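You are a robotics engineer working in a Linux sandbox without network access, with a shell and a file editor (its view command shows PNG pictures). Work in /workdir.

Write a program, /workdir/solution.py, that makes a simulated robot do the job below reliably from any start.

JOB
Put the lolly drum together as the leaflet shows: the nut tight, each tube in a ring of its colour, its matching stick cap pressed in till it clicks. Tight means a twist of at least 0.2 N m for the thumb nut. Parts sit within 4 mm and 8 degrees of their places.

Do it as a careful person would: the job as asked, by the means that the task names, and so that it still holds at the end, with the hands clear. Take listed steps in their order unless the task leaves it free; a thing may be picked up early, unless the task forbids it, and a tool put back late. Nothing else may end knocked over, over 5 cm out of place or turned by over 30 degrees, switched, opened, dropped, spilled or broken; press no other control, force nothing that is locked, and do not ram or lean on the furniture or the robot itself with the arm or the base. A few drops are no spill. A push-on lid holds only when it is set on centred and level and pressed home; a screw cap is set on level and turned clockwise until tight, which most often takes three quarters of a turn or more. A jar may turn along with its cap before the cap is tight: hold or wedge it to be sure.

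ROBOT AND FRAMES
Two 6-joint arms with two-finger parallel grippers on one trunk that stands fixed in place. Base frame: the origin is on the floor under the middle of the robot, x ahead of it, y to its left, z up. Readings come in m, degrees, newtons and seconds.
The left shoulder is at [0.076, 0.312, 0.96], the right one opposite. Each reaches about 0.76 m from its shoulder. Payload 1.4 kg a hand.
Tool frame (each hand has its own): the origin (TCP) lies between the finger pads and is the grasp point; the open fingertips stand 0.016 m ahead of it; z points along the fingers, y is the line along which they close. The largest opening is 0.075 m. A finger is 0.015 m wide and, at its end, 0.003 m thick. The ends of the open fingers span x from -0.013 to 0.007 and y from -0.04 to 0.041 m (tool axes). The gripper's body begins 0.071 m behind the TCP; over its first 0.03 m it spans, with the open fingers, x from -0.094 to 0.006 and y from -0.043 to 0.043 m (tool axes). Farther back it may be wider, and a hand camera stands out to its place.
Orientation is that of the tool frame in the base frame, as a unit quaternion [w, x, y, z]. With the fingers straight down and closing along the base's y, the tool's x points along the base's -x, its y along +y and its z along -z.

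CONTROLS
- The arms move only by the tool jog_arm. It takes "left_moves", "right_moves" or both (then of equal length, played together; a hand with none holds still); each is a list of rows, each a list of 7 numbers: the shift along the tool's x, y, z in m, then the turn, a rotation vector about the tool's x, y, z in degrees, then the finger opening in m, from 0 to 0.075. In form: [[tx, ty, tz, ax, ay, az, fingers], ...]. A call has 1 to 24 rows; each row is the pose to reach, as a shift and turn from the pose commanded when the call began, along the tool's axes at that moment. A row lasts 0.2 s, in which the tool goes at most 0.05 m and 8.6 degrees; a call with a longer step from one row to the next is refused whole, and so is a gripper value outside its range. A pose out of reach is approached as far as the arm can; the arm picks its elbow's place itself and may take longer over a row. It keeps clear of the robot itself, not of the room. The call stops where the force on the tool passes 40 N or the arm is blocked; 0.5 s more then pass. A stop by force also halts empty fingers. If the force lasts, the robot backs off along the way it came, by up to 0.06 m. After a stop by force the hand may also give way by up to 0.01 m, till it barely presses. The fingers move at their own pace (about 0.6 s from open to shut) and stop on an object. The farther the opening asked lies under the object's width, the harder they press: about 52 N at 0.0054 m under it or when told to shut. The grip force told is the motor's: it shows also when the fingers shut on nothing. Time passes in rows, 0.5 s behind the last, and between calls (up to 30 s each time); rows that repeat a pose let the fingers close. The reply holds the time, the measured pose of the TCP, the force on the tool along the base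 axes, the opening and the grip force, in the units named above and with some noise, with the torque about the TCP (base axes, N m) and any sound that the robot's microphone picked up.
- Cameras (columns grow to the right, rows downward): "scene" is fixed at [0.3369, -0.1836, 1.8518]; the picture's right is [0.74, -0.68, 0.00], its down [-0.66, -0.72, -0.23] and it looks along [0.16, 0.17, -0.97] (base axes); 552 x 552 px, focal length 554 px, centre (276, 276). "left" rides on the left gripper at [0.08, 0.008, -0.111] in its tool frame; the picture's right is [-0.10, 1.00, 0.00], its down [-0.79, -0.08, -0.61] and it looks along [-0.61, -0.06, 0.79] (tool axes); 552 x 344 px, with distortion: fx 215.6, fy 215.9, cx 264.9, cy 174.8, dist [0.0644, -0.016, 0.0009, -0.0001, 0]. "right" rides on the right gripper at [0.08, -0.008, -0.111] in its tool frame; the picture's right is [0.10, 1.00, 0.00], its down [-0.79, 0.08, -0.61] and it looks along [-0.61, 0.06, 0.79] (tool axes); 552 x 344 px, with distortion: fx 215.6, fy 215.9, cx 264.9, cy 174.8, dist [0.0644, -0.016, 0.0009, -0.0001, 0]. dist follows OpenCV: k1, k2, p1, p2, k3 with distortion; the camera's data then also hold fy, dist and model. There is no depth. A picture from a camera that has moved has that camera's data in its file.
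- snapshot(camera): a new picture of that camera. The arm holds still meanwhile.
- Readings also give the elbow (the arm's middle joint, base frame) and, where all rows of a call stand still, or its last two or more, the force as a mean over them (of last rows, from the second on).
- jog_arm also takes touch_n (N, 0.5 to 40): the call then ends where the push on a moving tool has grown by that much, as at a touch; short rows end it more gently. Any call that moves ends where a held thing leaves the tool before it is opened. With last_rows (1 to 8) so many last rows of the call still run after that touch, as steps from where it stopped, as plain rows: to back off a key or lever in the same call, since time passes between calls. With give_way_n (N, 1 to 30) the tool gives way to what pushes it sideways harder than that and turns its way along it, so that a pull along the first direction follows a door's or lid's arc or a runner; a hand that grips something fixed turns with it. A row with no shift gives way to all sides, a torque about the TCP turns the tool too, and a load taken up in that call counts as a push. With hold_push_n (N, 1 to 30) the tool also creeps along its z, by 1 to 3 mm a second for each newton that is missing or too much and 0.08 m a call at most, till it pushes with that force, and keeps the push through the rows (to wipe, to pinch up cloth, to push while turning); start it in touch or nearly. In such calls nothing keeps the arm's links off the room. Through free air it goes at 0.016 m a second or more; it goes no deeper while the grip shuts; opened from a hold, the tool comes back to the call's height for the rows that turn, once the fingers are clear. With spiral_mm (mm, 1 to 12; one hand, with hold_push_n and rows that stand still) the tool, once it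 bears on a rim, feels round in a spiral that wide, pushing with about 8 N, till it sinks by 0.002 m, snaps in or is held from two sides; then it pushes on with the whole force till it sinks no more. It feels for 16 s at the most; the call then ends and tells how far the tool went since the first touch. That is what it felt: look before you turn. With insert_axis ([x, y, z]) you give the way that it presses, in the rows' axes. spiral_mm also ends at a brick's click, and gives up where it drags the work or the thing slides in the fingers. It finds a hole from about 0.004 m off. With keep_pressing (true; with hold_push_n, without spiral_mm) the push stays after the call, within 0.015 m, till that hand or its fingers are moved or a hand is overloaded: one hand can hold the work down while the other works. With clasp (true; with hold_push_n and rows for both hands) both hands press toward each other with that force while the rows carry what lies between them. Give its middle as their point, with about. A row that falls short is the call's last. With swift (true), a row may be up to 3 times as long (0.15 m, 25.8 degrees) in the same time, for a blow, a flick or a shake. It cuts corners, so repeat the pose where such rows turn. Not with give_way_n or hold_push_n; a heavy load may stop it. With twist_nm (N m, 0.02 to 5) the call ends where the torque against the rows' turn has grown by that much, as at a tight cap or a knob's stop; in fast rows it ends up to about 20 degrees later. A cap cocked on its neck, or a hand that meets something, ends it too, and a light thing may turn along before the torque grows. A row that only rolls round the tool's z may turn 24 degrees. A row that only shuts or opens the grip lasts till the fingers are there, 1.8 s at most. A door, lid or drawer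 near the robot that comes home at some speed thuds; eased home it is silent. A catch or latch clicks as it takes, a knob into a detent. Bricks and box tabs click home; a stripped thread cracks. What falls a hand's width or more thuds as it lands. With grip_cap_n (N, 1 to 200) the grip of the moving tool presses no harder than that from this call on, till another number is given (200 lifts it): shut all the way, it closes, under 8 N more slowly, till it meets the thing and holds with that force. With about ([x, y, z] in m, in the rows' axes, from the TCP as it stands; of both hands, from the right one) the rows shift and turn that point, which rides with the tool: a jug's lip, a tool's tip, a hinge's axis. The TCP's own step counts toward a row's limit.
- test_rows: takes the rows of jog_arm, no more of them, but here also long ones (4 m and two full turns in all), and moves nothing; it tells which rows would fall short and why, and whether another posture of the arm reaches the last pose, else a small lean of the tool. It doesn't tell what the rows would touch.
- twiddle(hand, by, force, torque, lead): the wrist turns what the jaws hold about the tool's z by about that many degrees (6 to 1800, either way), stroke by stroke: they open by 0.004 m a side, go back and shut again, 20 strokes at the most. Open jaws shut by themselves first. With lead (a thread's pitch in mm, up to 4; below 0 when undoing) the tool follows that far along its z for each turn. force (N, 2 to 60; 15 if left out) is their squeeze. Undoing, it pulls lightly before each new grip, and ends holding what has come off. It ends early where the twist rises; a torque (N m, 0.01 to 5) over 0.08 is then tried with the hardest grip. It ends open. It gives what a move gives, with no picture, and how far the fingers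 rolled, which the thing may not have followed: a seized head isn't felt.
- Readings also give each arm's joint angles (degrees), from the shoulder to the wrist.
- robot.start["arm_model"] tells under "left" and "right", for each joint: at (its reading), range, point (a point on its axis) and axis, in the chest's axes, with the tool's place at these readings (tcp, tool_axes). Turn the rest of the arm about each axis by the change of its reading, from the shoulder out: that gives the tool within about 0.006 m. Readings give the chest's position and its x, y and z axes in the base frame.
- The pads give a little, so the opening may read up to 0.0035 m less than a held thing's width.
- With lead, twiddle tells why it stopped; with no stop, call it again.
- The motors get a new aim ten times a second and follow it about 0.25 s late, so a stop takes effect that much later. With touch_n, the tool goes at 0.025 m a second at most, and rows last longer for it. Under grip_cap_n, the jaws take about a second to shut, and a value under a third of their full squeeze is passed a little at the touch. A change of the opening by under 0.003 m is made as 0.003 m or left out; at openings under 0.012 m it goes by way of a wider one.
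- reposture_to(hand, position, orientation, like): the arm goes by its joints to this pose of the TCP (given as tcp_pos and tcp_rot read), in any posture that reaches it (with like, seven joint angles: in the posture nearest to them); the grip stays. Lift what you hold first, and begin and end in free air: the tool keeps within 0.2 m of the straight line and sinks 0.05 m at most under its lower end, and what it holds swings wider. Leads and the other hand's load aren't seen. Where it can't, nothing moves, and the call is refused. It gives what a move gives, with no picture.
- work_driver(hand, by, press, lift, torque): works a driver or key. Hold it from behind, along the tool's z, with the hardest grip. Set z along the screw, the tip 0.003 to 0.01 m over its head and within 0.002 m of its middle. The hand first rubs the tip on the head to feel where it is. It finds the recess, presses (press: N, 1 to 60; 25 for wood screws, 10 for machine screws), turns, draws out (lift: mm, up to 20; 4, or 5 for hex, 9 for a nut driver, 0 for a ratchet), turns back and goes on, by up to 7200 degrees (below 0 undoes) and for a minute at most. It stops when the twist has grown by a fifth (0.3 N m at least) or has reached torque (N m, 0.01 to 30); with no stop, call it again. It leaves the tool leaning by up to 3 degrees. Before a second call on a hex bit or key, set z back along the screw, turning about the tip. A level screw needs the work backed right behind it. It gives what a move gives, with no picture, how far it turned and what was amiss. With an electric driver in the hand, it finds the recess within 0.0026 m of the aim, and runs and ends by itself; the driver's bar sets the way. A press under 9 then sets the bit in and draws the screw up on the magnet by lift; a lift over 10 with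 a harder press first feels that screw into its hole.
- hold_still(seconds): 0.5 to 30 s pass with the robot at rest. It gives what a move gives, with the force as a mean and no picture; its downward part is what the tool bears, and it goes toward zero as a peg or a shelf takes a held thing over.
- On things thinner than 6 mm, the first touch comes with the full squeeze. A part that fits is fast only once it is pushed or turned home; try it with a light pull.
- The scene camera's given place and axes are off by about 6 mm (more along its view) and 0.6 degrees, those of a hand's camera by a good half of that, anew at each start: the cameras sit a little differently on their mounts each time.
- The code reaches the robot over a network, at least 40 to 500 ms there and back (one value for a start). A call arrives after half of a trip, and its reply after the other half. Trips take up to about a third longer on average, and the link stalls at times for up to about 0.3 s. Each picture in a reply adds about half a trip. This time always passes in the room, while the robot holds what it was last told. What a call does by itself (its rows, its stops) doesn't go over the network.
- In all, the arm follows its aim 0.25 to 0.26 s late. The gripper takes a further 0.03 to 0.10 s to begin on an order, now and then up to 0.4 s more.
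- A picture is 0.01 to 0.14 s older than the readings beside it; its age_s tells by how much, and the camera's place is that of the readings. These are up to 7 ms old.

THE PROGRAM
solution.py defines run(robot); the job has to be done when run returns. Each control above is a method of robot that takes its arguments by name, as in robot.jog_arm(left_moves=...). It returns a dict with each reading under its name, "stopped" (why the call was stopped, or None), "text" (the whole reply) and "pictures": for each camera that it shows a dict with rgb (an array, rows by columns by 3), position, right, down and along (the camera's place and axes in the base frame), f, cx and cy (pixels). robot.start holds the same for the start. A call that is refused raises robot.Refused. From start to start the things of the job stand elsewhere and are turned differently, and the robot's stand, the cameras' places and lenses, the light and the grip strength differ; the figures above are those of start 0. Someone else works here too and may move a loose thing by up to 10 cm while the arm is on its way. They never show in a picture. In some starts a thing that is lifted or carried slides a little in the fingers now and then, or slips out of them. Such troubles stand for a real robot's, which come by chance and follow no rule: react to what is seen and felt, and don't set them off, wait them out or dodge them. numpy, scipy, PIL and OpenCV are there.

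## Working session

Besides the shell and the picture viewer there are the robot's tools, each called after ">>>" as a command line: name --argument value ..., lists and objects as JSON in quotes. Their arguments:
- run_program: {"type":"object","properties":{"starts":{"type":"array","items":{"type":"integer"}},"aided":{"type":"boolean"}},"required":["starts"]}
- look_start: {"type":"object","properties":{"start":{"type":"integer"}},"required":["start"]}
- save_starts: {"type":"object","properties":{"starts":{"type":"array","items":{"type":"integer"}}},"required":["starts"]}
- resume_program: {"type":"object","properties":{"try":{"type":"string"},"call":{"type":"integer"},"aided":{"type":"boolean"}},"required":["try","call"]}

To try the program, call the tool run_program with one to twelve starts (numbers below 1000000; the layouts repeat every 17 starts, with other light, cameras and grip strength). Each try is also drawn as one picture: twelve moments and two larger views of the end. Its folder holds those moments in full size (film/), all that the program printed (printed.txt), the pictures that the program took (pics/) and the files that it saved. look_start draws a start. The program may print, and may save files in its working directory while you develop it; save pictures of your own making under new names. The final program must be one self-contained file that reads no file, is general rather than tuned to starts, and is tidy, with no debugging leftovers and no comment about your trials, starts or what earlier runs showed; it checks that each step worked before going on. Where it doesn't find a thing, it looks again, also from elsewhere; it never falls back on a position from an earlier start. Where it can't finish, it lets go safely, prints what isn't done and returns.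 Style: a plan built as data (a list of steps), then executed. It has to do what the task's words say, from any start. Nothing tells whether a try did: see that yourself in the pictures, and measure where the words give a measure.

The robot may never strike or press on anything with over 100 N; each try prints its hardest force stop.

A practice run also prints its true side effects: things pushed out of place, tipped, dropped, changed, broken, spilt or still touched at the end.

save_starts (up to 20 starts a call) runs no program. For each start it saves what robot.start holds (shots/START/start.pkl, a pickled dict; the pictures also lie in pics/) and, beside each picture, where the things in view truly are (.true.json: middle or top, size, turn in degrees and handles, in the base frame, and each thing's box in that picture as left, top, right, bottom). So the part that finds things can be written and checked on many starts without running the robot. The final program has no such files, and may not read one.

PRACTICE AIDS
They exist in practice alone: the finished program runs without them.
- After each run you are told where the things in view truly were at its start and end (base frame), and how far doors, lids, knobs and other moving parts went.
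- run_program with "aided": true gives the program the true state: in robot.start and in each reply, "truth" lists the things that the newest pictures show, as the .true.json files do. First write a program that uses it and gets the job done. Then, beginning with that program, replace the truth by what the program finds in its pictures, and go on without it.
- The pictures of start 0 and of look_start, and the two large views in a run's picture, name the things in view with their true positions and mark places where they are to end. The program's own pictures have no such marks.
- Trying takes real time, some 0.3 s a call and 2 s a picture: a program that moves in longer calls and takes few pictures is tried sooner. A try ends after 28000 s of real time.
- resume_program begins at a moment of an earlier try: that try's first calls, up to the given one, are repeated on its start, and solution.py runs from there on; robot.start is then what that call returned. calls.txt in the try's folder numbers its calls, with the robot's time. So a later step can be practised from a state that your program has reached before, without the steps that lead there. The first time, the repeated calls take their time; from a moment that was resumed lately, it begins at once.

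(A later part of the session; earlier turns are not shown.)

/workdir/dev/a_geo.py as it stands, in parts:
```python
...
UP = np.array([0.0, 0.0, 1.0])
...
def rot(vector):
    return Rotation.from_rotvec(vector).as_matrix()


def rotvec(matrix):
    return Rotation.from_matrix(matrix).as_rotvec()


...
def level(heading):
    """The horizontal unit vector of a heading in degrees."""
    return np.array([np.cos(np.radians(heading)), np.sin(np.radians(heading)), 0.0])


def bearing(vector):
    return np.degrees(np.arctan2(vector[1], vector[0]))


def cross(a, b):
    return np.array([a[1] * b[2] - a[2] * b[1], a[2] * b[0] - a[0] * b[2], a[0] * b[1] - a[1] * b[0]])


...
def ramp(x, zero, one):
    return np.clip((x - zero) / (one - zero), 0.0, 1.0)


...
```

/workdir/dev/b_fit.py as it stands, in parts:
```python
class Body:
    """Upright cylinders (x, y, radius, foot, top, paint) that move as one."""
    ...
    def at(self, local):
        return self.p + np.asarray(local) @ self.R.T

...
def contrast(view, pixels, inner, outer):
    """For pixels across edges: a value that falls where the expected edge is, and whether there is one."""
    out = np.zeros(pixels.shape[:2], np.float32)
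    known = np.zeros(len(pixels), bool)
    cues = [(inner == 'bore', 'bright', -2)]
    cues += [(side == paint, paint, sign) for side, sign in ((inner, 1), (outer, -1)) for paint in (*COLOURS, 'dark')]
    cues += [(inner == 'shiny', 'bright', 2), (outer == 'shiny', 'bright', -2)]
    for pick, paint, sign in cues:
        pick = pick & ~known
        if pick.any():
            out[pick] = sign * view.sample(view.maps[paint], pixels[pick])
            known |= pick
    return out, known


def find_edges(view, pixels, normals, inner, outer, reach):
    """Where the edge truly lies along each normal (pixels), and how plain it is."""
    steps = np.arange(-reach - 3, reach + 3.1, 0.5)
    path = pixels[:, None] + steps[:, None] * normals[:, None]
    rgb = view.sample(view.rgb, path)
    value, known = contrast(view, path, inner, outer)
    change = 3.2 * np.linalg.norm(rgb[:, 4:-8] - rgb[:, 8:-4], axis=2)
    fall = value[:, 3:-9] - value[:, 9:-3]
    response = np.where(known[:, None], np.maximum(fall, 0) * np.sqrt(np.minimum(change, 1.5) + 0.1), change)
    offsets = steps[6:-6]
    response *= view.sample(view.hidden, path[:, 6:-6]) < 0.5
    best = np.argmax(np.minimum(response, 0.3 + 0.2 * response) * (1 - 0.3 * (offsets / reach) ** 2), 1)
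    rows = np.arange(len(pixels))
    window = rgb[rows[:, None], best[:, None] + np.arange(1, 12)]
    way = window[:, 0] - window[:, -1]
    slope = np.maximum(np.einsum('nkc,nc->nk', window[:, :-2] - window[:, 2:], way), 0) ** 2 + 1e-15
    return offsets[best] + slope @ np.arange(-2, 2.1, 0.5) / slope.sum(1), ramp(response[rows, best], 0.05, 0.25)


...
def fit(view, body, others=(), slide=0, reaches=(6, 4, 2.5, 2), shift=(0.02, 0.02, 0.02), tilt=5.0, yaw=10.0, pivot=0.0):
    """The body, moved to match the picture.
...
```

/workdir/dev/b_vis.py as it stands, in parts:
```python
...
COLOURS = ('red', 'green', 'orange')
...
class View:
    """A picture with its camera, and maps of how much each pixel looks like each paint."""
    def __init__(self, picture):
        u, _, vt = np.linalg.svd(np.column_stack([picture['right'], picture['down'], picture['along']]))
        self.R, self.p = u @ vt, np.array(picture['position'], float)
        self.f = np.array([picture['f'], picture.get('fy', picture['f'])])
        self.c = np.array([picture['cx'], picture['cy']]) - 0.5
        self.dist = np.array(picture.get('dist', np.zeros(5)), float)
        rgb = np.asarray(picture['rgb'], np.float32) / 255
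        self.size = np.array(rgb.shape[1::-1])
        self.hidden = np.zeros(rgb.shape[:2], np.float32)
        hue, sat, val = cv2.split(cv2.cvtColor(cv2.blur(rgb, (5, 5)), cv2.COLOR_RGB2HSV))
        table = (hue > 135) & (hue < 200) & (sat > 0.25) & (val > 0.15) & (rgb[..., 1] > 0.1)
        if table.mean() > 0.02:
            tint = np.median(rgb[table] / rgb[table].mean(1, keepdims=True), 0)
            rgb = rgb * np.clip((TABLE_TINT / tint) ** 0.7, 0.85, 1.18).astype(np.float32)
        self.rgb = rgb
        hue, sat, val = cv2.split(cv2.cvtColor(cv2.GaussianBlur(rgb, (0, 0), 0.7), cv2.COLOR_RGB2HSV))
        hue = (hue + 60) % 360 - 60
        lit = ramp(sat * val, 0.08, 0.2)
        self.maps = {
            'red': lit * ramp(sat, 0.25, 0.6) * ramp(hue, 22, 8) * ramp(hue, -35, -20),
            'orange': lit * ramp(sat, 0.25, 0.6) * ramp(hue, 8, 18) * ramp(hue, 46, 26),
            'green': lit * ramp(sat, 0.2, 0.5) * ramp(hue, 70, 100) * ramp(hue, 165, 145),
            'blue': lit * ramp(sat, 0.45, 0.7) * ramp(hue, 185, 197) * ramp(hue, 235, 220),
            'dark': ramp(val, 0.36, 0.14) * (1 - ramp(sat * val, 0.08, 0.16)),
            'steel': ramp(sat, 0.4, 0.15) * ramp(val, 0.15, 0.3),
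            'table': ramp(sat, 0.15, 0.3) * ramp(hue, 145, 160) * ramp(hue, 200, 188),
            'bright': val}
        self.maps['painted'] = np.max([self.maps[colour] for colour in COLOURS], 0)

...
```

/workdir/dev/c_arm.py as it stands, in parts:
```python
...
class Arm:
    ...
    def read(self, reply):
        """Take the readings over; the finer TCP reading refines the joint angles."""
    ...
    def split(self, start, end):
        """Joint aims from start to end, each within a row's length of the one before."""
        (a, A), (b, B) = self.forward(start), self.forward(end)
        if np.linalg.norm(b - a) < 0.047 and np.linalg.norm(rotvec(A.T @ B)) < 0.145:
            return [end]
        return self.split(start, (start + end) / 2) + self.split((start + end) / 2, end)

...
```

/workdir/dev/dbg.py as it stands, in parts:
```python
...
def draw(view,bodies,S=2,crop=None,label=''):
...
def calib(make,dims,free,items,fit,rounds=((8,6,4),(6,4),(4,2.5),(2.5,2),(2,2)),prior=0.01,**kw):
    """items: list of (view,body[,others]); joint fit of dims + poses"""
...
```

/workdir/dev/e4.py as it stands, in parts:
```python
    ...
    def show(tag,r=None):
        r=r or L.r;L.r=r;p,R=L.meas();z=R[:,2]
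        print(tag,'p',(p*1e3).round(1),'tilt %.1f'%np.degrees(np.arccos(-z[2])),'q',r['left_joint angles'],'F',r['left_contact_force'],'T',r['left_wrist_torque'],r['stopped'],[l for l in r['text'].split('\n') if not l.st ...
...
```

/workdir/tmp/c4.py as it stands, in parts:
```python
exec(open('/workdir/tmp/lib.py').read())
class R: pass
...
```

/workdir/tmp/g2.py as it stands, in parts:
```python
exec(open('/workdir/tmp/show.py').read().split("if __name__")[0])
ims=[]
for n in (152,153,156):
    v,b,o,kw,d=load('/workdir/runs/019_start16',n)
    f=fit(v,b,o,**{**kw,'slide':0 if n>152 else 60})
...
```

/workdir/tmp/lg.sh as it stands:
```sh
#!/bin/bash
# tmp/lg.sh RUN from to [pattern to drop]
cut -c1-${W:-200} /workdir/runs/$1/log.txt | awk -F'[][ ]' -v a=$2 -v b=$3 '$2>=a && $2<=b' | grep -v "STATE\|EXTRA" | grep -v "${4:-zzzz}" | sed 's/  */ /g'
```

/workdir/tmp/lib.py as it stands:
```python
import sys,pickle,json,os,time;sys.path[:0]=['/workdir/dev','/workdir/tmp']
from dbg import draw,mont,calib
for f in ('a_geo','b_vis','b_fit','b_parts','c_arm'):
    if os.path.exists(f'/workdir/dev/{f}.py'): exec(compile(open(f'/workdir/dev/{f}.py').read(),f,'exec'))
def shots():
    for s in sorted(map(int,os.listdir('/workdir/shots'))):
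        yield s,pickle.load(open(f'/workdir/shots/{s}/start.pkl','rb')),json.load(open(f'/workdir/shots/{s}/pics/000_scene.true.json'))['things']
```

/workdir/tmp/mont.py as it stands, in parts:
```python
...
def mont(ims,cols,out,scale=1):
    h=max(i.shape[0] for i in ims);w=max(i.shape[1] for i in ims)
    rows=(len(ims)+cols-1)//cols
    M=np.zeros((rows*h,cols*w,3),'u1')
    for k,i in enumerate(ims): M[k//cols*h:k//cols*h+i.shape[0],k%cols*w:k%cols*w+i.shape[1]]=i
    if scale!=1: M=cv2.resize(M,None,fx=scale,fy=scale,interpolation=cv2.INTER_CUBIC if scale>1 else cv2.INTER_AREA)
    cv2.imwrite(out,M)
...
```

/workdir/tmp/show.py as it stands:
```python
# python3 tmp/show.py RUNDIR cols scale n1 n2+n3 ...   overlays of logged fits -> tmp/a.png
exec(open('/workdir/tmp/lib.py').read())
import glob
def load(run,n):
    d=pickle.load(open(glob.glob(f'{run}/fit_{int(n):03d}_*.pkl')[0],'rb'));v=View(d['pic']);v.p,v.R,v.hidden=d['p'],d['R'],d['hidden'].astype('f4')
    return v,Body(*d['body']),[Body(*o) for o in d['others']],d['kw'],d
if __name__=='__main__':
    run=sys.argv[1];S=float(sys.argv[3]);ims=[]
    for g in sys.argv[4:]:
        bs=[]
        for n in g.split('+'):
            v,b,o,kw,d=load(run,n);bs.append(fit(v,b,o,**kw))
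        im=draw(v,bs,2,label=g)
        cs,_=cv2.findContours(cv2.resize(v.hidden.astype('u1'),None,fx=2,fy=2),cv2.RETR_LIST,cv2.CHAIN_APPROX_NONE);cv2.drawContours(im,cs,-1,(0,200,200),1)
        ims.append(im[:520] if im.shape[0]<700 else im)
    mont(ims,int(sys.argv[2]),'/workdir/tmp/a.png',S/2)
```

View /workdir/tmp/a.png

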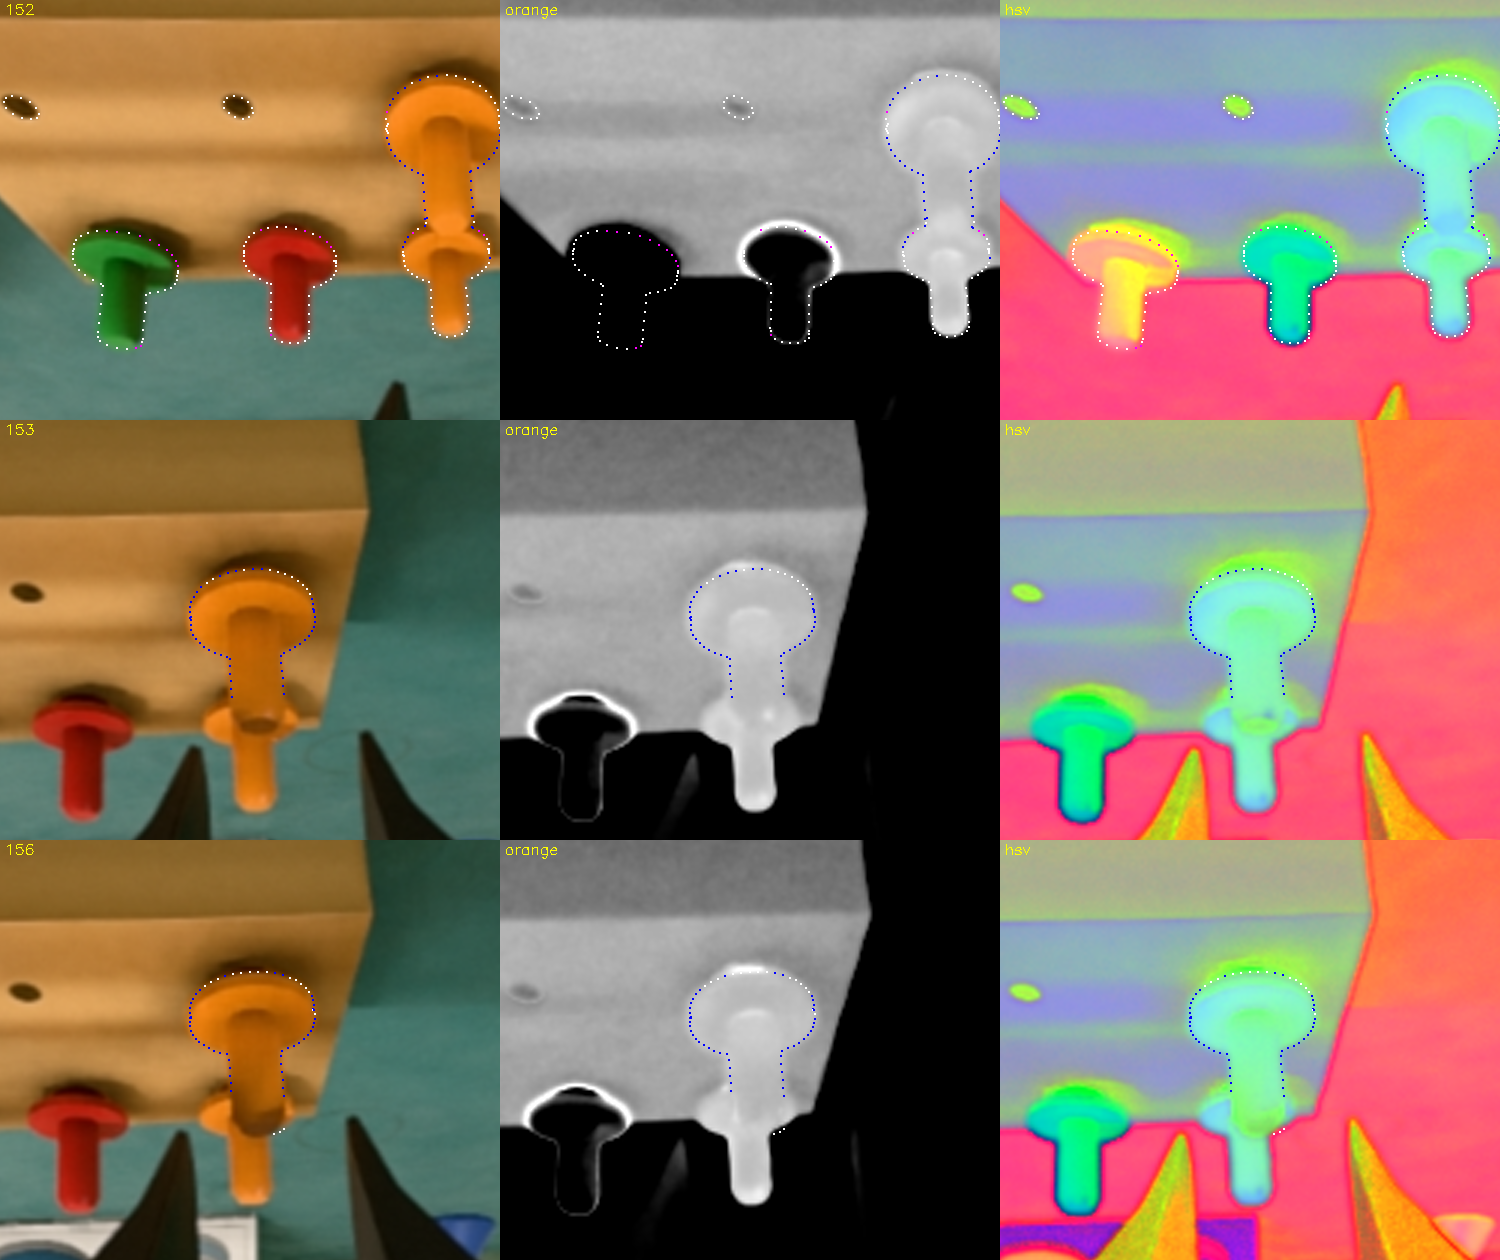

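```bash
cd /workdir && cat > tmp/bench.py <<'EOF'
# python3 tmp/bench.py tag "glob" [filter-expr]  -> refit logged fits with the current library, save; compare with tag 'base'
exec(open('/workdir/tmp/lib.py').read())
import glob,collections
from multiprocessing import Pool
def kind(d):
    P=d['body'][0];n=len(P);c=P[0][5];kw=d['kw']
    if c=='steel': return 'plate'
    if c=='shiny': return 'drum'
    if c=='dark': return 'nut-hand' if 'pivot' in kw else 'nut'
    if c=='bore' or n>4: return 'rack-'+('tube' if any(p[2]==0.017 for p in P) else 'cap')
    return ('tube' if P[0][2]>0.016 else 'cap')+('-hand' if 'pivot' in kw else '-close' if kw.get('slide') else '-seat')+'-'+c
def one(f):
    d=pickle.load(open(f,'rb'));k=kind(d)
    if len(sys.argv)>3 and not any(s in k for s in sys.argv[3].split(',')): return None
    v=View(d['pic']);v.p,v.R,v.hidden=d['p'],d['R'],d['hidden'].astype('f4')
    o=fit(v,Body(*d['body']),[Body(*o) for o in d['others']],**d['kw'])
    return f,k,o.support,o.seen,o.p,o.R
if __name__=='__main__':
    with Pool(2) as p: R=[r for r in p.map(one,sorted(glob.glob('/workdir/runs/'+sys.argv[2]+'/fit_*.pkl')),20) if r]
    pickle.dump(R,open(f'/workdir/tmp/bench_{sys.argv[1]}.pkl','wb'))
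    B={r[0]:r for r in pickle.load(open('/workdir/tmp/bench_base.pkl','rb'))}
    G=collections.defaultdict(list)
    for r in R:
        b=B.get(r[0],r);G[r[1]].append((b[2],r[2],np.linalg.norm(r[4]-b[4])*1e3,r[0]))
    for k in sorted(G):
        a=np.array([g[:3] for g in G[k]]);w=max(G[k],key=lambda g:g[2]);lo=min(G[k],key=lambda g:g[1])
        f=lambda s:s.split('/')[3].replace('_start','_')+':'+s.split('_')[-2]
        print('%-18s n%4d base %.2f %.2f %.2f | new %.2f %.2f %.2f | d med %.2f p95 %.2f max %.1f'%(k,len(a),*np.percentile(a[:,0],[0,10,50]),*np.percentile(a[:,1],[0,10,50]),*np.percentile(a[:,2],[50,95,100])),f(w[3]),'low',f(lo[3]))
EOF
time python3 tmp/bench.py base "019_*"
```

```text
cap-close-green    n  15 base 0.77 0.83 0.90 | new 0.77 0.83 0.90 | d med 0.00 p95 0.00 max 0.0 019_11:127 low 019_11:203
cap-close-orange   n  22 base 0.09 0.24 0.53 | new 0.09 0.24 0.53 | d med 0.00 p95 0.00 max 0.0 019_11:165 low 019_16:157
cap-close-red      n  15 base 0.74 0.79 0.92 | new 0.74 0.79 0.92 | d med 0.00 p95 0.00 max 0.0 019_11:152 low 019_13:165
cap-hand-green     n  64 base 0.54 0.69 0.83 | new 0.54 0.69 0.83 | d med 0.00 p95 0.00 max 0.0 019_11:129 low 019_19:202
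cap-hand-orange    n  56 base 0.58 0.64 0.80 | new 0.58 0.64 0.80 | d med 0.00 p95 0.00 max 0.0 019_11:168 low 019_19:193
cap-hand-red       n  56 base 0.62 0.68 0.78 | new 0.62 0.68 0.78 | d med 0.00 p95 0.00 max 0.0 019_11:154 low 019_14:146
cap-seat-green     n  15 base 0.86 0.87 0.91 | new 0.86 0.87 0.91 | d med 0.00 p95 0.00 max 0.0 019_11:150 low 019_11:150
cap-seat-orange    n  14 base 0.86 0.88 0.92 | new 0.86 0.88 0.92 | d med 0.00 p95 0.00 max 0.0 019_11:179 low 019_13:152
cap-seat-red       n  15 base 0.81 0.83 0.89 | new 0.81 0.83 0.89 | d med 0.00 p95 0.00 max 0.0 019_11:163 low 019_13:163
drum               n  46 base 0.56 0.59 0.64 | new 0.56 0.59 0.64 | d med 0.00 p95 0.00 max 0.0 019_11:001 low 019_22:001
nut                n 150 base 0.54 0.68 0.82 | new 0.54 0.68 0.82 | d med 0.00 p95 0.00 max 0.0 019_11:014 low 019_14:061
nut-hand           n  59 base 0.11 0.25 0.80 | new 0.11 0.25 0.80 | d med 0.00 p95 0.00 max 0.0 019_11:019 low 019_22:033
plate              n 768 base 0.07 0.75 0.92 | new 0.07 0.75 0.92 | d med 0.00 p95 0.00 max 0.0 019_11:003 low 019_22:004
rack-cap           n  47 base 0.66 0.74 0.83 | new 0.66 0.74 0.83 | d med 0.00 p95 0.00 max 0.0 019_11:126 low 019_20:167
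rack-tube          n  48 base 0.79 0.84 0.90 | new 0.79 0.84 0.90 | d med 0.00 p95 0.00 max 0.0 019_11:062 low 019_13:099
tube-close-green   n  16 base 0.74 0.81 0.86 | new 0.74 0.81 0.86 | d med 0.00 p95 0.00 max 0.0 019_11:083 low 019_11:083
tube-close-orange  n  16 base 0.64 0.72 0.83 | new 0.64 0.72 0.83 | d med 0.00 p95 0.00 max 0.0 019_11:063 low 019_11:063
tube-close-red     n  16 base 0.75 0.78 0.86 | new 0.75 0.78 0.86 | d med 0.00 p95 0.00 max 0.0 019_11:073 low 019_19:089
tube-hand-green    n  55 base 0.70 0.73 0.81 | new 0.70 0.73 0.81 | d med 0.00 p95 0.00 max 0.0 019_11:085 low 019_12:095
tube-hand-orange   n  50 base 0.63 0.71 0.81 | new 0.63 0.71 0.81 | d med 0.00 p95 0.00 max 0.0 019_11:065 low 019_14:071
tube-hand-red      n  89 base 0.32 0.46 0.74 | new 0.32 0.46 0.74 | d med 0.00 p95 0.00 max 0.0 019_11:075 low 019_23:090
tube-seat-green    n  31 base 0.73 0.80 0.93 | new 0.73 0.80 0.93 | d med 0.00 p95 0.00 max 0.0 019_11:091 low 019_11:208
tube-seat-orange   n  30 base 0.89 0.93 0.98 | new 0.89 0.93 0.98 | d med 0.00 p95 0.00 max 0.0 019_11:071 low 019_16:069
tube-seat-red      n  31 base 0.79 0.85 0.93 | new 0.79 0.85 0.93 | d med 0.00 p95 0.00 max 0.0 019_11:081 low 019_20:103
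real	1m0.274s
user	1m51.571s
sys	0m5.281s
```

```bash
cd /workdir && cp dev/b_fit.py old/b_fit_019.py && python3 - <<'EOF'
s=open('/workdir/dev/b_fit.py').read()
s=s.replace("""    response = np.where(known[:, None], np.maximum(fall, 0) * np.sqrt(np.minimum(change, 1.5) + 0.1), change)
""","""    response = np.where(known[:, None], np.maximum(fall, 0) * np.sqrt(np.minimum(change, 1.5) + 0.1), change)
    # Orange paint has the hue of the wooden racks; against them, its greater purity tells.
    rich = 1 - rgb.min(2) / (rgb.max(2) + 0.02)
    response += (inner == 'orange')[:, None] * ramp(value[:, 9:-3], 0.2, 0.5) * np.maximum(rich[:, 3:-9] - rich[:, 9:-3], 0) * np.sqrt(np.minimum(change, 1.5) + 0.1) * 2
""")
open('/workdir/dev/b_fit.py','w').write(s)
EOF
python3 tmp/bench.py t1 "019_*" orange,rack
```

```text
cap-close-orange   n  22 base 0.09 0.24 0.53 | new 0.10 0.27 0.94 | d med 0.26 p95 5.22 max 12.1 019_16:157 low 019_16:157
cap-hand-orange    n  56 base 0.58 0.64 0.80 | new 0.63 0.70 0.83 | d med 0.04 p95 0.24 max 0.6 019_19:191 low 019_19:193
cap-seat-orange    n  14 base 0.86 0.88 0.92 | new 0.86 0.88 0.93 | d med 0.07 p95 0.15 max 0.2 019_19:198 low 019_13:152
rack-cap           n  47 base 0.66 0.74 0.83 | new 0.77 0.85 0.90 | d med 0.12 p95 0.47 max 0.7 019_20:167 low 019_20:167
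rack-tube          n  48 base 0.79 0.84 0.90 | new 0.82 0.86 0.93 | d med 0.03 p95 0.19 max 0.6 019_14:096 low 019_13:099
tube-close-orange  n  16 base 0.64 0.72 0.83 | new 0.73 0.76 0.89 | d med 0.21 p95 0.41 max 0.4 019_23:062 low 019_20:063
tube-hand-orange   n  50 base 0.63 0.71 0.81 | new 0.63 0.72 0.81 | d med 0.03 p95 0.15 max 0.2 019_23:188 low 019_14:071
tube-seat-orange   n  30 base 0.89 0.93 0.98 | new 0.88 0.93 0.98 | d med 0.02 p95 0.07 max 0.1 019_14:160 low 019_16:069
```

```bash
cd /workdir && cp old/b_fit_019.py dev/b_fit.py && cp dev/b_vis.py old/b_vis_019.py && python3 - <<'EOF'
s=open('/workdir/dev/b_vis.py').read()
s=s.replace("""        self.maps['painted'] =""","""        self.maps['pure orange'] = self.maps['orange'] * (0.3 + 1.4 * sat ** 2)
        self.maps['painted'] =""")
open('/workdir/dev/b_vis.py','w').write(s)
s=open('/workdir/dev/b_fit.py').read()
s=s.replace("""    cues += [(side == paint, paint, sign) for side, sign in ((inner, 1), (outer, -1)) for paint in (*COLOURS, 'dark')]
""","""    cues += [(side == paint.split()[-1], paint, sign) for side, sign in ((inner, 1), (outer, -1))
             for paint in ('red', 'green', 'pure orange', 'dark')]
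""")
open('/workdir/dev/b_fit.py','w').write(s)
EOF
python3 tmp/bench.py t1 "019_*" orange,rack,plate
```

```text
cap-close-orange   n  22 base 0.09 0.24 0.53 | new 0.74 0.83 0.95 | d med 0.36 p95 7.34 max 8.5 019_16:154 low 019_23:231
cap-hand-orange    n  56 base 0.58 0.64 0.80 | new 0.45 0.66 0.79 | d med 0.08 p95 0.38 max 2.1 019_14:166 low 019_14:166
cap-seat-orange    n  14 base 0.86 0.88 0.92 | new 0.86 0.88 0.93 | d med 0.05 p95 0.10 max 0.1 019_19:163 low 019_13:152
plate              n 768 base 0.07 0.75 0.92 | new 0.06 0.75 0.92 | d med 0.01 p95 0.10 max 20.2 019_13:130 low 019_22:004
rack-cap           n  47 base 0.66 0.74 0.83 | new 0.75 0.86 0.89 | d med 0.11 p95 0.47 max 0.7 019_20:167 low 019_20:167
rack-tube          n  48 base 0.79 0.84 0.90 | new 0.80 0.86 0.92 | d med 0.03 p95 0.13 max 0.5 019_14:096 low 019_13:099
tube-close-orange  n  16 base 0.64 0.72 0.83 | new 0.72 0.76 0.89 | d med 0.27 p95 0.44 max 0.5 019_11:117 low 019_20:063
tube-hand-orange   n  50 base 0.63 0.71 0.81 | new 0.65 0.74 0.83 | d med 0.05 p95 0.17 max 0.2 019_14:071 low 019_14:071
tube-seat-orange   n  30 base 0.89 0.93 0.98 | new 0.88 0.93 0.98 | d med 0.02 p95 0.07 max 0.2 019_13:118 low 019_16:069
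```

```bash
cd /workdir && cat > tmp/g3.py <<'EOF'
# python3 tmp/g3.py cols S w h run:n ...  crops round refitted bodies
exec(open('/workdir/tmp/show.py').read().split("if __name__")[0])
ims=[]
for g in sys.argv[5:]:
    run,n=g.split(':')
    v,b,o,kw,d=load('/workdir/runs/'+run.replace('_','_start'),n)
    f=fit(v,b,o,**kw)
    print(g,'%.2f'%f.support,f.seen,((f.p-b.p)*1e3).round(1),'was',((d['out'][0]-b.p)*1e3).round(1))
    ims.append(draw(v,[f],int(sys.argv[2]),crop=(int(sys.argv[3]),int(sys.argv[4])),label=g))
mont(ims,int(sys.argv[1]),'/workdir/tmp/a.png',1)
EOF
python3 tmp/g3.py 4 2 360 400 019_13:130 019_14:166 019_16:153 019_23:90; grep "fit 130 \|fit 131 " runs/019_start13/log.txt
```

```text
019_13:130 0.25 103 [ 5.1 11.9 -6.5] was [10.1  5.  11.8]
019_14:166 0.45 21 [-0.2 -0.5 -2.2] was [-0.4 -0.5 -0.1]
019_16:153 1.00 62 [-0.1 -1.2 -0.2] was [0.2 5.6 3.1]
019_23:90 0.32 58 [ 4.3  1.8 -7.4] was [ 4.3  1.8 -7.4]
[356 630s] fit 130 steel 34 seen 99 sup 0.18 moved [10.1  5.  11.8] turn [5.8 1.8 5.2]
[356 630s] fit 131 steel 34 seen 97 sup 0.19 moved [-2.3 -9.7 10.4] turn [-0.5  5.7 -7.3]
```

View /workdir/tmp/a.png

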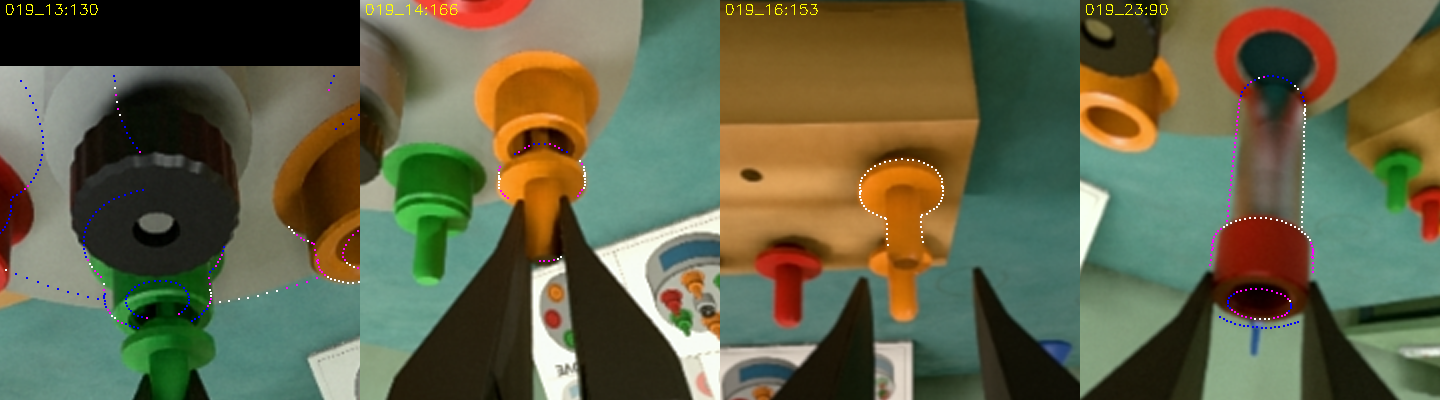

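```bash
cd /workdir && W=150 tmp/lg.sh 019_start13 345 372; grep -h "steel" runs/019_*/log.txt | awk '{for(i=1;i<=NF;i++) if($i=="sup" && $(i+1)<0.7) print}' | cut -c1-120 | sed 's/  */ /g' | head -70 | awk '$6>15' | head -40
```

```text
[346 616s] shut [-1.2 -0.1 -1. ] 0.011 [ 0.2 -0.5 2.7]
[347 618s] choose left [525.8 -33.3 866.5] [ 35.8 -35.6 35.8 0. ] ahead -36
[349 623s] fit 121 steel 34 seen 241 sup 0.96 moved [-1.6 -8.1 2.8] turn [-2.1 0.4 -2.6]
[349 623s] fit 122 green 4 seen 86 sup 0.83 moved [ 0. -1.1 0.9] turn [-0.5 -0.2 0. ]
[349 623s] in hand [-1.1 -0.8 -0.4] 1.8
[351 625s] fit 123 steel 34 seen 241 sup 0.88 moved [ 0.5 -0.3 0.9] turn [-0.1 0.2 -0.2]
[351 625s] fit 124 green 4 seen 80 sup 0.76 moved [-0.1 -0.8 0.4] turn [-0.3 -0. 0. ]
[351 625s] in hand [-0.5 -0.7 -0.1] 0.2
[351 625s] off [1.3 0.2 5. ] [0.5 0.8] T [ 0.7 2.5 59. ] tilt 1
[351 625s] fit 125 green 3 seen 56 sup 0.92 moved [-0.2 0.4 -0. ] turn [-0.1 -0. 0. ]
[351 625s] mouth [-0.4 -0.3 24.6]
[353 628s] fit 126 steel 34 seen 315 sup 0.72 moved [-1.2 -1.9 -0.2] turn [ 1. -0.8 1.6]
[353 628s] fit 127 green 4 seen 44 sup 0.79 moved [-0.6 -0.3 0.2] turn [-0. 0.3 0. ]
[353 628s] in hand [ 0.1 -0.6 -0.3] 1.3
[353 628s] off [0.7 1.3 5.5] [-0.2 1.9] T [-0.3 2.5 14. ] tilt 1
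[356 630s] fit 128 steel 34 seen 304 sup 0.69 moved [-0.5 -0.7 0.6] turn [-0. -0.1 -0.1]
[356 630s] fit 129 steel 34 seen 304 sup 0.69 moved [-0.5 -0.7 0.6] turn [-0. -0.1 -0.1]
[356 630s] fit 130 steel 34 seen 99 sup 0.18 moved [10.1 5. 11.8] turn [5.8 1.8 5.2]
[356 630s] fit 131 steel 34 seen 97 sup 0.19 moved [-2.3 -9.7 10.4] turn [-0.5 5.7 -7.3]
[356 630s] fit 132 steel 34 seen 44 sup 0.09 moved [ 6.5 11.3 0.8] turn [ 1.3 -0.1 -0.3]
[356 630s] fit 133 steel 34 seen 145 sup 0.33 moved [-0.3 -0.9 0.3] turn [ 0. -0.2 -11.7]
[356 630s] fit 134 steel 34 seen 149 sup 0.34 moved [-0.4 -0.8 0.2] turn [ 0. -0.2 4.3]
[356 630s] fit 135 green 4 seen 46 sup 0.87 moved [-0.4 -0.1 0. ] turn [ 0. 0.2 -0. ]
[356 630s] in hand [ 0.2 -0.3 -0.2] 0.4
[356 630s] off [1.6 0.6 4. ] [0.9 1. ] T [ 0.7 1.5 12. ] tilt 1
[358 633s] fit 136 steel 34 seen 313 sup 0.71 moved [-0.3 -0.3 -0.5] turn [ 0.1 -0.1 0. ]
[358 633s] fit 137 green 4 seen 45 sup 0.80 moved [-0.6 -0.3 0. ] turn [0. 0.3 0. ]
[358 633s] in hand [ 0.3 -0.6 -0.3] 0.0
[358 633s] off [ 0.6 -0.1 4.8] [-0.1 0.4] T [-0.3 1.5 13. ] tilt 1
[359 635s] lowered 10.8 7.6 [-3.8 3.9 1.3]
[360 637s] pressed 8 [ 0.2 -0. -8.3] [-3.2 2.3 8.4]
[361 639s] pressed 12 [ -0.2 -0.5 -10.1] [-3.4 2.4 14.3]
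[362 641s] pressed 16 [ -0.4 -0.1 -12.4] [-0.2 0.2 20.1]
[366 645s] fit 138 steel 36 seen 270 sup 0.77 moved [1. 0.8 0.7] turn [-0.5 0.1 -0.7]
[366 645s] fit 139 green 2 seen 45 sup 0.88 moved [-0.3 -0.1 -0.4] turn [ 0. -0. -0.]
[366 645s] cap sits [-0.3 -0.1 -0.4] T [-0.3 0.5 2. ] tilt 0
[366 645s] ===== 13 press_cap 0
[366 645s] choose left [534.9 24.2 871.4] [ 30. -30.2 30. 0. ] ahead -30
[366 645s] choose left [457.3 355.4 809.9] [30. 7.9 30. 0. ] ahead 8
[368 650s] fit 140 orange 11 seen 261 sup 0.84 moved [-2.8 5.7 -1.8] turn [1.2 1. 0.3]
[370 652s] fit 141 orange 2 seen 43 sup 0.58 moved [ 0.3 -0.8 2.6] turn [0. 0. 0.]
[372 656s] shut [-1.1 0.2 -0.1] 0.0114 [-0.9 -0.4 2.4]
[386 651s] fit 143 steel 36 seen 203 sup 0.69 moved [ 0.4 -0.3 0.5] turn [-0.4 -0.1 -0.7]
[386 651s] fit 144 steel 36 seen 203 sup 0.69 moved [ 0.4 -0.3 0.5] turn [-0.4 -0.2 -0.7]
[386 651s] fit 145 steel 36 seen 108 sup 0.36 moved [3.9 3.8 1. ] turn [ 1. 0.4 10.3]
[386 651s] fit 146 steel 36 seen 93 sup 0.41 moved [-10. -4.1 -6.8] turn [-5.5 -0.9 -6.5]
[386 651s] fit 147 steel 36 seen 20 sup 0.09 moved [-1.9 11.2 -2.2] turn [ 2.5 -0.4 -2.5]
[386 651s] fit 148 steel 36 seen 41 sup 0.14 moved [ 1. -1.2 0.3] turn [-0.1 0.1 -7.1]
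[386 651s] fit 149 steel 36 seen 61 sup 0.21 moved [-4.1 5.4 1.6] turn [-2.6 -1.6 -2.2]
[356 630s] fit 128 steel 34 seen 304 sup 0.69 moved [-0.5 -0.7 0.6] turn [-0. -0.1 -0.1]
[356 630s] fit 129 steel 34 seen 304 sup 0.69 moved [-0.5 -0.7 0.6] turn [-0. -0.1 -0.1]
[356 630s] fit 130 steel 34 seen 99 sup 0.18 moved [10.1 5. 11.8] turn [5.8 1.8 5.2]
[356 630s] fit 131 steel 34 seen 97 sup 0.19 moved [-2.3 -9.7 10.4] turn [-0.5 5.7 -7.3]
[356 630s] fit 132 steel 34 seen 44 sup 0.09 moved [ 6.5 11.3 0.8] turn [ 1.3 -0.1 -0.3]
[356 630s] fit 133 steel 34 seen 145 sup 0.33 moved [-0.3 -0.9 0.3] turn [ 0. -0.2 -11.7]
[356 630s] fit 134 steel 34 seen 149 sup 0.34 moved [-0.4 -0.8 0.2] turn [ 0. -0.2 4.3]
```

```bash
cd /workdir && W=150 tmp/lg.sh 019_start23 228 275 "steel\|lowered" | head -60
```

```text
[230 447s] fit 70 orange 3 seen 72 sup 0.96 moved [-0.1 -0. 0.8] turn [ 0. -0. 0.]
[230 447s] tube sits [-0.1 -0. 0.8]
[230 447s] ===== 7 set_tube 0
[230 447s] choose right [479.8 90.9 844.6] [35.7 42.9 32. 0. ] ahead 43
[230 447s] choose right [ 443.8 -258.4 824.7] [32. 6.2 32. 0. ] ahead 6
[232 452s] fit 71 red 16 seen 508 sup 0.92 moved [ 0.5 -4.6 -0.5] turn [-0.2 0.3 -0.4]
[234 455s] fit 72 red 3 seen 139 sup 0.79 moved [ 0.2 -0.8 -0.7] turn [-0.1 0.1 -0. ]
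[236 459s] shut [-0.5 0. -0.9] 0.0319 [-0.7 1. 3.1]
[237 461s] choose right [479.8 90.9 844.6] [35.8 42.9 32.1 0. ] ahead 43
[239 465s] fit 74 red 4 seen 107 sup 0.60 moved [-0.7 -0. -8.8] turn [0.2 0.7 0. ]
[239 465s] in hand [5.1 0.5 7.2] 0.5
[245 472s] fit 76 red 4 seen 118 sup 0.66 moved [-3. -3.1 -8.9] turn [-1.8 2.1 0. ]
[245 472s] in hand [ 8.4 -0.2 5.2] 2.1
[245 472s] off [-1.9 -1. 2.4] [-2.4 -1.4] T [-0.6 0.2 36. ] tilt 9
[251 479s] fit 78 red 4 seen 121 sup 0.68 moved [-2. -1.9 -8.7] turn [-1. 1.5 0. ]
[251 479s] in hand [ 7.2 -0. 5.6] 0.7
[251 479s] off [0.8 2.6 3.7] [0.1 2. ] T [ 0.4 2.2 37. ] tilt 7
[253 482s] fit 80 red 4 seen 104 sup 0.68 moved [-1. -1.5 -8.8] turn [-0.6 1. 0. ]
[253 482s] in hand [ 6.4 -0.4 6.3] 0.9
[253 482s] landed [ 3.3 3.7 -8.5] T [ 2.4 3.2 25. ] tilt 7
[255 484s] fit 82 red 4 seen 109 sup 0.69 moved [ 1.8 1.3 -7.9] turn [ 1.1 -0.9 -0. ]
[255 484s] in hand [ 2.4 -0.2 7.8] 1.8
[255 484s] off [-0.2 0.2 -6.3] [0.9 1.2] T [ 0.4 1.2 26. ] tilt 4
[265 495s] fit 84 red 4 seen 89 sup 0.56 moved [ 3.2 2.5 -8.2] turn [ 1.8 -1.9 0. ]
[265 495s] in hand [ 0.6 -0.3 9.1] 0.7
[265 495s] off [-1.4 -1.4 -6. ] [-0.3 -0.4] T [ 0.4 0.2 26. ] tilt 3
[275 506s] fit 86 red 4 seen 79 sup 0.49 moved [ 0.2 -1.2 -9.3] turn [-0. 0.7 -0. ]
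[275 506s] fit 87 red 4 seen 67 sup 0.42 moved [ 1.7 -0.3 -10.2] turn [ 0.3 -0.7 0. ]
[275 506s] in hand [ 5. -1. 7.9] 4.2
[275 506s] off [-9.6 -9.8 -5.9] [-8.5 -8.8] T [-1.6 -0.8 27. ] tilt 0
```

```bash
cd /workdir && cat > tmp/g4.py <<'EOF'
exec(open('/workdir/tmp/show.py').read().split("if __name__")[0])
ims=[]
for run,n in [('019_start23',k) for k in (74,76,78,80)]+[('019_start23',k) for k in (64,66)]+[('019_start11',k) for k in (65,75,85)]:
    v,b,o,kw,d=load('/workdir/runs/'+run,n)
    if 'pivot' not in kw: continue
    piv=kw['pivot']*UP;c=b.at(piv);axis=cross(UP,level(bearing(c-v.p)))
    row=[];best=None
    for th in (-14,-7,0,7,14):
        R=rot(axis*np.radians(th))@b.R
        g=Body(b.pieces,c-R@piv,R)
        f=fit(v,g,o,**{**kw,'tilt':4.0,'slide':16})
        row.append('%.2f/%3d %5.1f %5.1f|'%(f.support,f.seen,np.degrees(rotvec(f.R@b.R.T))@axis,(f.at(piv)-c)[2]*1e3))
        if best is None or f.support>best.support: best=f
    print(run,n,*row)
    if len(ims)<8: ims.append(draw(v,[best],3,crop=(300,560),label=str(n)))
mont(ims[:5],5,'/workdir/tmp/a.png',1)
EOF
python3 tmp/g4.py
```

```text
019_start23 74 0.58/103  -5.8  -8.5| 0.59/105   0.1  -8.8| 0.63/112   5.9  -9.4| 0.64/114   6.2  -9.4| 0.61/110   6.8  -9.5|
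019_start23 76 0.56/100  -1.9  -8.6| 0.64/114  -0.1  -8.7| 0.69/124   4.6  -9.2| 0.64/116   6.4  -9.4| 0.45/ 81  10.4 -10.2|
019_start23 78 0.50/ 89  -3.0  -8.3| 0.61/109   0.5  -8.5| 0.68/122   2.1  -8.6| 0.56/102   9.6  -9.7| 0.56/102   9.7  -9.8|
019_start23 80 0.65/100  -0.3  -8.6| 0.68/104   1.6  -8.8| 0.67/102   3.0  -8.9| 0.72/109   4.2  -9.1| 0.66/100   6.0  -9.3|
019_start23 64 0.65/107  -4.9   0.4| 0.78/131  -1.5   0.0| 0.88/148  -0.3  -0.1| 0.88/148  -0.2  -0.1| 0.36/ 62   7.7   1.5|
019_start23 66 0.53/ 87  -7.5   0.4| 0.60/ 99  -4.7   0.1| 0.88/148  -0.0  -0.1| 0.57/102   7.5  -1.0| 0.88/148   0.2  -0.1|
019_start11 65 0.67/122  -6.2   0.4| 0.85/160  -0.7  -0.4| 0.85/160  -0.5  -0.4| 0.80/149   0.0  -0.4| 0.41/ 78   8.4  -1.1|
019_start11 75 0.62/109  -4.7   0.8| 0.83/149  -0.4   0.4| 0.82/146  -0.2   0.4| 0.82/149   0.7   0.3| 0.82/148   0.7   0.3|
019_start11 85 0.62/114  -4.8   0.3| 0.62/115  -3.4   0.1| 0.77/143  -0.2  -0.1| 0.60/113   3.9  -0.5| 0.41/ 79  10.3  -1.3|
```

View /workdir/tmp/a.png

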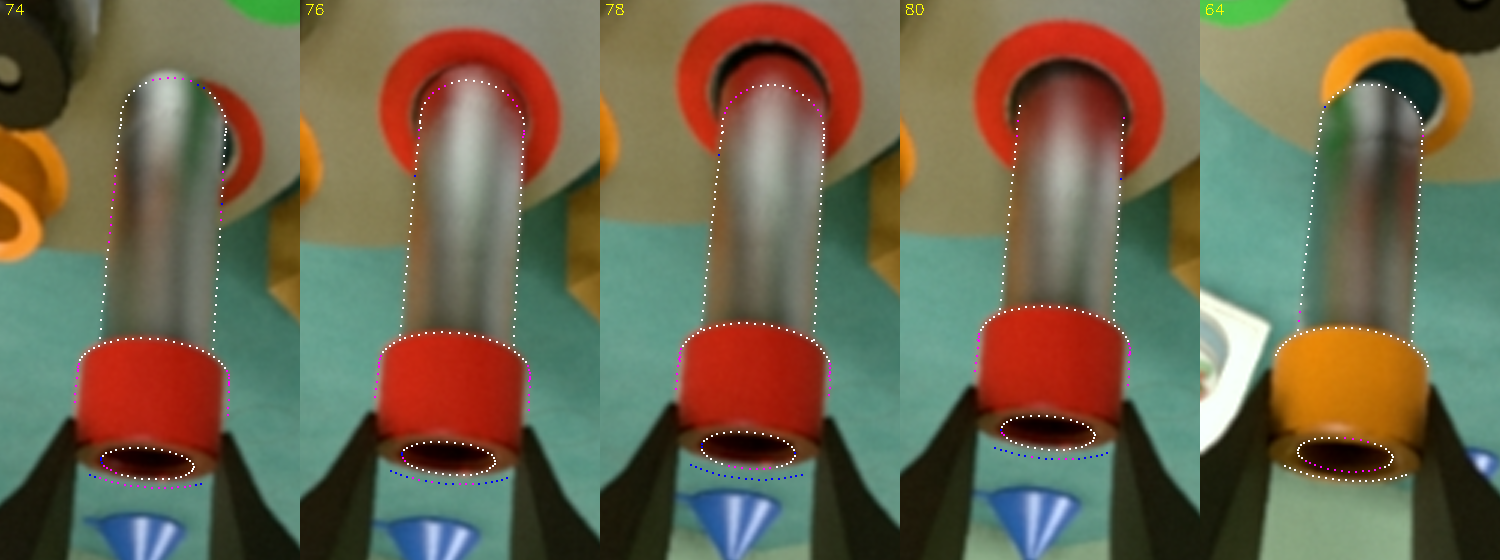

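```bash
cd /workdir && cat > tmp/g4.py <<'EOF'
exec(open('/workdir/tmp/show.py').read().split("if __name__")[0])
ims=[]
for run,n in [('019_start23',k) for k in (74,76,78,80)]+[('019_start23',k) for k in (64,66)]+[('019_start11',k) for k in (65,75,85,129,131,154,168)]+[('019_start14',k) for k in (71,73,146,148)]:
    v,b,o,kw,d=load('/workdir/runs/'+run,n)
    if 'pivot' not in kw: continue
    piv=kw['pivot']*UP;c=b.at(piv);away=level(bearing(c-v.p));axis=cross(UP,away)
    row=[];best=None
    f0=fit(v,b,o,**kw)
    for th in (-10,0,10):
        R=rot(axis*np.radians(th))@b.R
        g=Body(b.pieces,c-R@piv,R)
        f=fit(v,g,o,**{**kw,'tilt':8.0,'slide':16,'shift':(0.008,0.002,0.008),'reaches':(6,4,4,2.5,2,2)})
        row.append('%.2f/%3d %5.1f x%5.1f z%5.1f|'%(f.support,f.seen,np.degrees(rotvec(f.R@b.R.T))@axis,(f.at(piv)-c)@away*1e3,(f.at(piv)-c)[2]*1e3))
        if best is None or f.support>best.support: best=f
    print(run[4:],n,b.pieces[0][2],'%.2f'%f0.support,*row)
EOF
python3 tmp/g4.py
```

```text
start23 74 0.017 0.60 0.67/120   1.4 x  2.2 z-10.5| 0.84/147   8.5 x  5.1 z-13.2| 0.84/151   8.7 x  5.1 z-13.1|
start23 76 0.017 0.66 0.69/125   2.7 x  0.7 z -9.5| 0.71/128   5.5 x  1.6 z-10.3| 0.79/143   8.9 x  4.9 z-12.9|
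start23 78 0.017 0.68 0.68/121   2.2 x  0.9 z -9.2| 0.69/124   2.5 x  1.3 z -9.5| 0.72/130  10.6 x  3.5 z-11.8|
start23 80 0.017 0.68 0.82/123   8.5 x  5.4 z-13.0| 0.83/126   8.8 x  5.3 z-13.0| 0.84/127   9.1 x  5.3 z-12.9|
start23 64 0.017 0.86 0.87/147  -0.1 x  0.7 z -0.4| 0.87/147  -0.1 x  0.8 z -0.4| 0.88/149   0.0 x  0.9 z -0.4|
start23 66 0.017 0.87 0.70/118  -8.1 x -4.0 z  2.7| 0.87/147   0.0 x  0.2 z -0.2| 0.61/109   4.8 x -5.9 z  2.6|
start11 65 0.017 0.85 0.70/129  -5.9 x -3.2 z  1.9| 0.85/160  -0.4 x  0.7 z -0.7| 0.41/ 80   4.1 x -5.7 z  2.4|
start11 75 0.017 0.83 0.66/119  -5.3 x -3.5 z  3.3| 0.84/152   0.2 x  1.3 z -0.5| 0.84/152   0.7 x  1.3 z -0.4|
start11 85 0.017 0.76 0.68/125  -7.3 x -6.6 z  4.9| 0.77/143  -0.2 x -0.1 z  0.0| 0.49/ 94  10.8 x  4.0 z -3.8|
start11 129 0.0152 0.72 0.93/ 96  -0.7 x  7.1 z -3.1| 0.93/ 97  -0.0 x  7.2 z -3.0| 0.94/100   0.4 x  7.4 z -3.0|
start11 131 0.0152 0.83 0.84/ 86  -2.0 x  2.2 z -0.7| 0.83/ 86   0.2 x  2.2 z -0.5| 0.81/ 87   1.7 x  2.0 z -0.2|
start11 154 0.0152 0.69 0.82/ 74  -2.0 x  3.7 z -1.9| 0.81/ 75   0.3 x  3.5 z -1.4| 0.81/ 79   1.6 x  3.7 z -1.4|
start11 168 0.0152 0.80 0.95/ 87  -3.0 x  6.0 z -3.8| 0.98/ 93  -0.4 x  6.0 z -3.2| 0.98/ 96   0.0 x  6.1 z -3.2|
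start14 71 0.017 0.65 0.66/ 86  -0.4 x  0.7 z -0.2| 0.64/ 84  -0.2 x  0.7 z -0.2| 0.66/ 87   0.3 x  0.5 z -0.1|
start14 146 0.0152 0.62 0.95/ 74  -7.6 x  5.3 z -5.0| 0.90/ 75  -2.0 x  7.1 z -4.9| 0.86/ 75   0.1 x  7.0 z -4.5|
```

```bash
cd /workdir && cat > tmp/g5.py <<'EOF'
exec(open('/workdir/tmp/show.py').read().split("if __name__")[0])
R=pickle.load(open('/workdir/tmp/bench_base.pkl','rb'))
def mk(colour,hand):
    def make(rf,f0,f1,rh,top,rp,p0,rs,s0):
        P=[(0,0,rf,f0,f1,colour),(0,0,rh,f1,top,colour)]
        return P+[(0,0,rp,p0,f0,colour),(0,0,rs,s0,p0,colour)] if hand else P
    return make
for kindname,hand in (('cap-hand',1),('cap-close',0),('cap-seat',0)):
  for colour in COLOURS:
    items=[]
    for r in [r for r in R if r[1]==kindname+'-'+colour and r[2]>0.45][:40]:
        d=pickle.load(open(r[0],'rb'));v=View(d['pic']);v.p,v.R,v.hidden=d['p'],d['R'],d['hidden'].astype('f4')
        items.append((v,Body(d['body'][0],*d['out']),[Body(*o) for o in d['others']]))
    dims=dict(rf=.0152,f0=.0525,f1=.0563,rh=.0062,top=.083,rp=.0086,p0=.0454,rs=.0028,s0=0.)
    print(kindname,colour,len(items),end=' ')
    calib(mk(colour,hand),dims,['rf','f0','rh','top']+(['rp','p0','rs','s0'] if hand else []),items,fit,rounds=((4,2.5),(2.5,2),(2,2),(2,2)),shift=(0.0001,0.002,0.006),tilt=0.3,yaw=0.01)
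    print('   support',np.median([it[1].support for it in items]).round(2))
EOF
python3 tmp/g5.py
```

```text
cap-hand red 40 {'rf': 15.3, 'f0': 53.47, 'f1': 56.3, 'rh': 10.51, 'top': 80.11, 'rp': 8.2, 'p0': 46.27, 'rs': 2.69, 's0': 1.06} sd [0.03 0.11 0.33 0.18 0.28 0.29 0.03 0.37]
   support 0.78
cap-hand green 40 {'rf': 15.22, 'f0': 53.19, 'f1': 56.3, 'rh': 8.37, 'top': 81.38, 'rp': 8.69, 'p0': 46.37, 'rs': 2.72, 's0': 1.17} sd [0.03 0.09 0.41 0.2  0.12 0.13 0.03 0.25]
   support 0.86
cap-hand orange 40 {'rf': 15.33, 'f0': 53.2, 'f1': 56.3, 'rh': 4.21, 'top': 84.37, 'rp': 7.94, 'p0': 45.8, 'rs': 2.71, 's0': 0.43} sd [0.03 0.12 0.08 0.11 0.53 0.52 0.04 0.54]
   support 0.76
cap-close red 15 {'rf': 15.41, 'f0': 53.75, 'f1': 56.3, 'rh': 6.26, 'top': 82.35, 'rp': 8.6, 'p0': 45.4, 'rs': 2.8, 's0': 0.0} sd [0.04 0.16 0.05 0.15]
   support 0.96
cap-close green 15 {'rf': 15.29, 'f0': 53.36, 'f1': 56.3, 'rh': 6.24, 'top': 82.39, 'rp': 8.6, 'p0': 45.4, 'rs': 2.8, 's0': 0.0} sd [0.04 0.15 0.04 0.13]
   support 0.96
cap-close orange 16 {'rf': 15.52, 'f0': 53.16, 'f1': 56.3, 'rh': 6.41, 'top': 81.22, 'rp': 8.6, 'p0': 45.4, 'rs': 2.8, 's0': 0.0} sd [0.04 0.16 0.05 0.2 ]
   support 0.97
cap-seat red 15 {'rf': 15.74, 'f0': 55.94, 'f1': 56.3, 'rh': 6.26, 'top': 82.92, 'rp': 8.6, 'p0': 45.4, 'rs': 2.8, 's0': 0.0} sd [ 0.13 10.    0.05  0.24]
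   support 0.94
cap-seat green 15 {'rf': 15.6, 'f0': 56.17, 'f1': 56.3, 'rh': 6.22, 'top': 82.98, 'rp': 8.6, 'p0': 45.4, 'rs': 2.8, 's0': 0.0} sd [0.09 0.2  0.05 0.18]
   support 0.93
cap-seat orange 14 {'rf': 15.78, 'f0': 52.5, 'f1': 56.3, 'rh': 6.31, 'top': 82.98, 'rp': 8.6, 'p0': 45.4, 'rs': 2.8, 's0': 0.0} sd [ 0.13 10.    0.05  0.25]
   support 0.97
```

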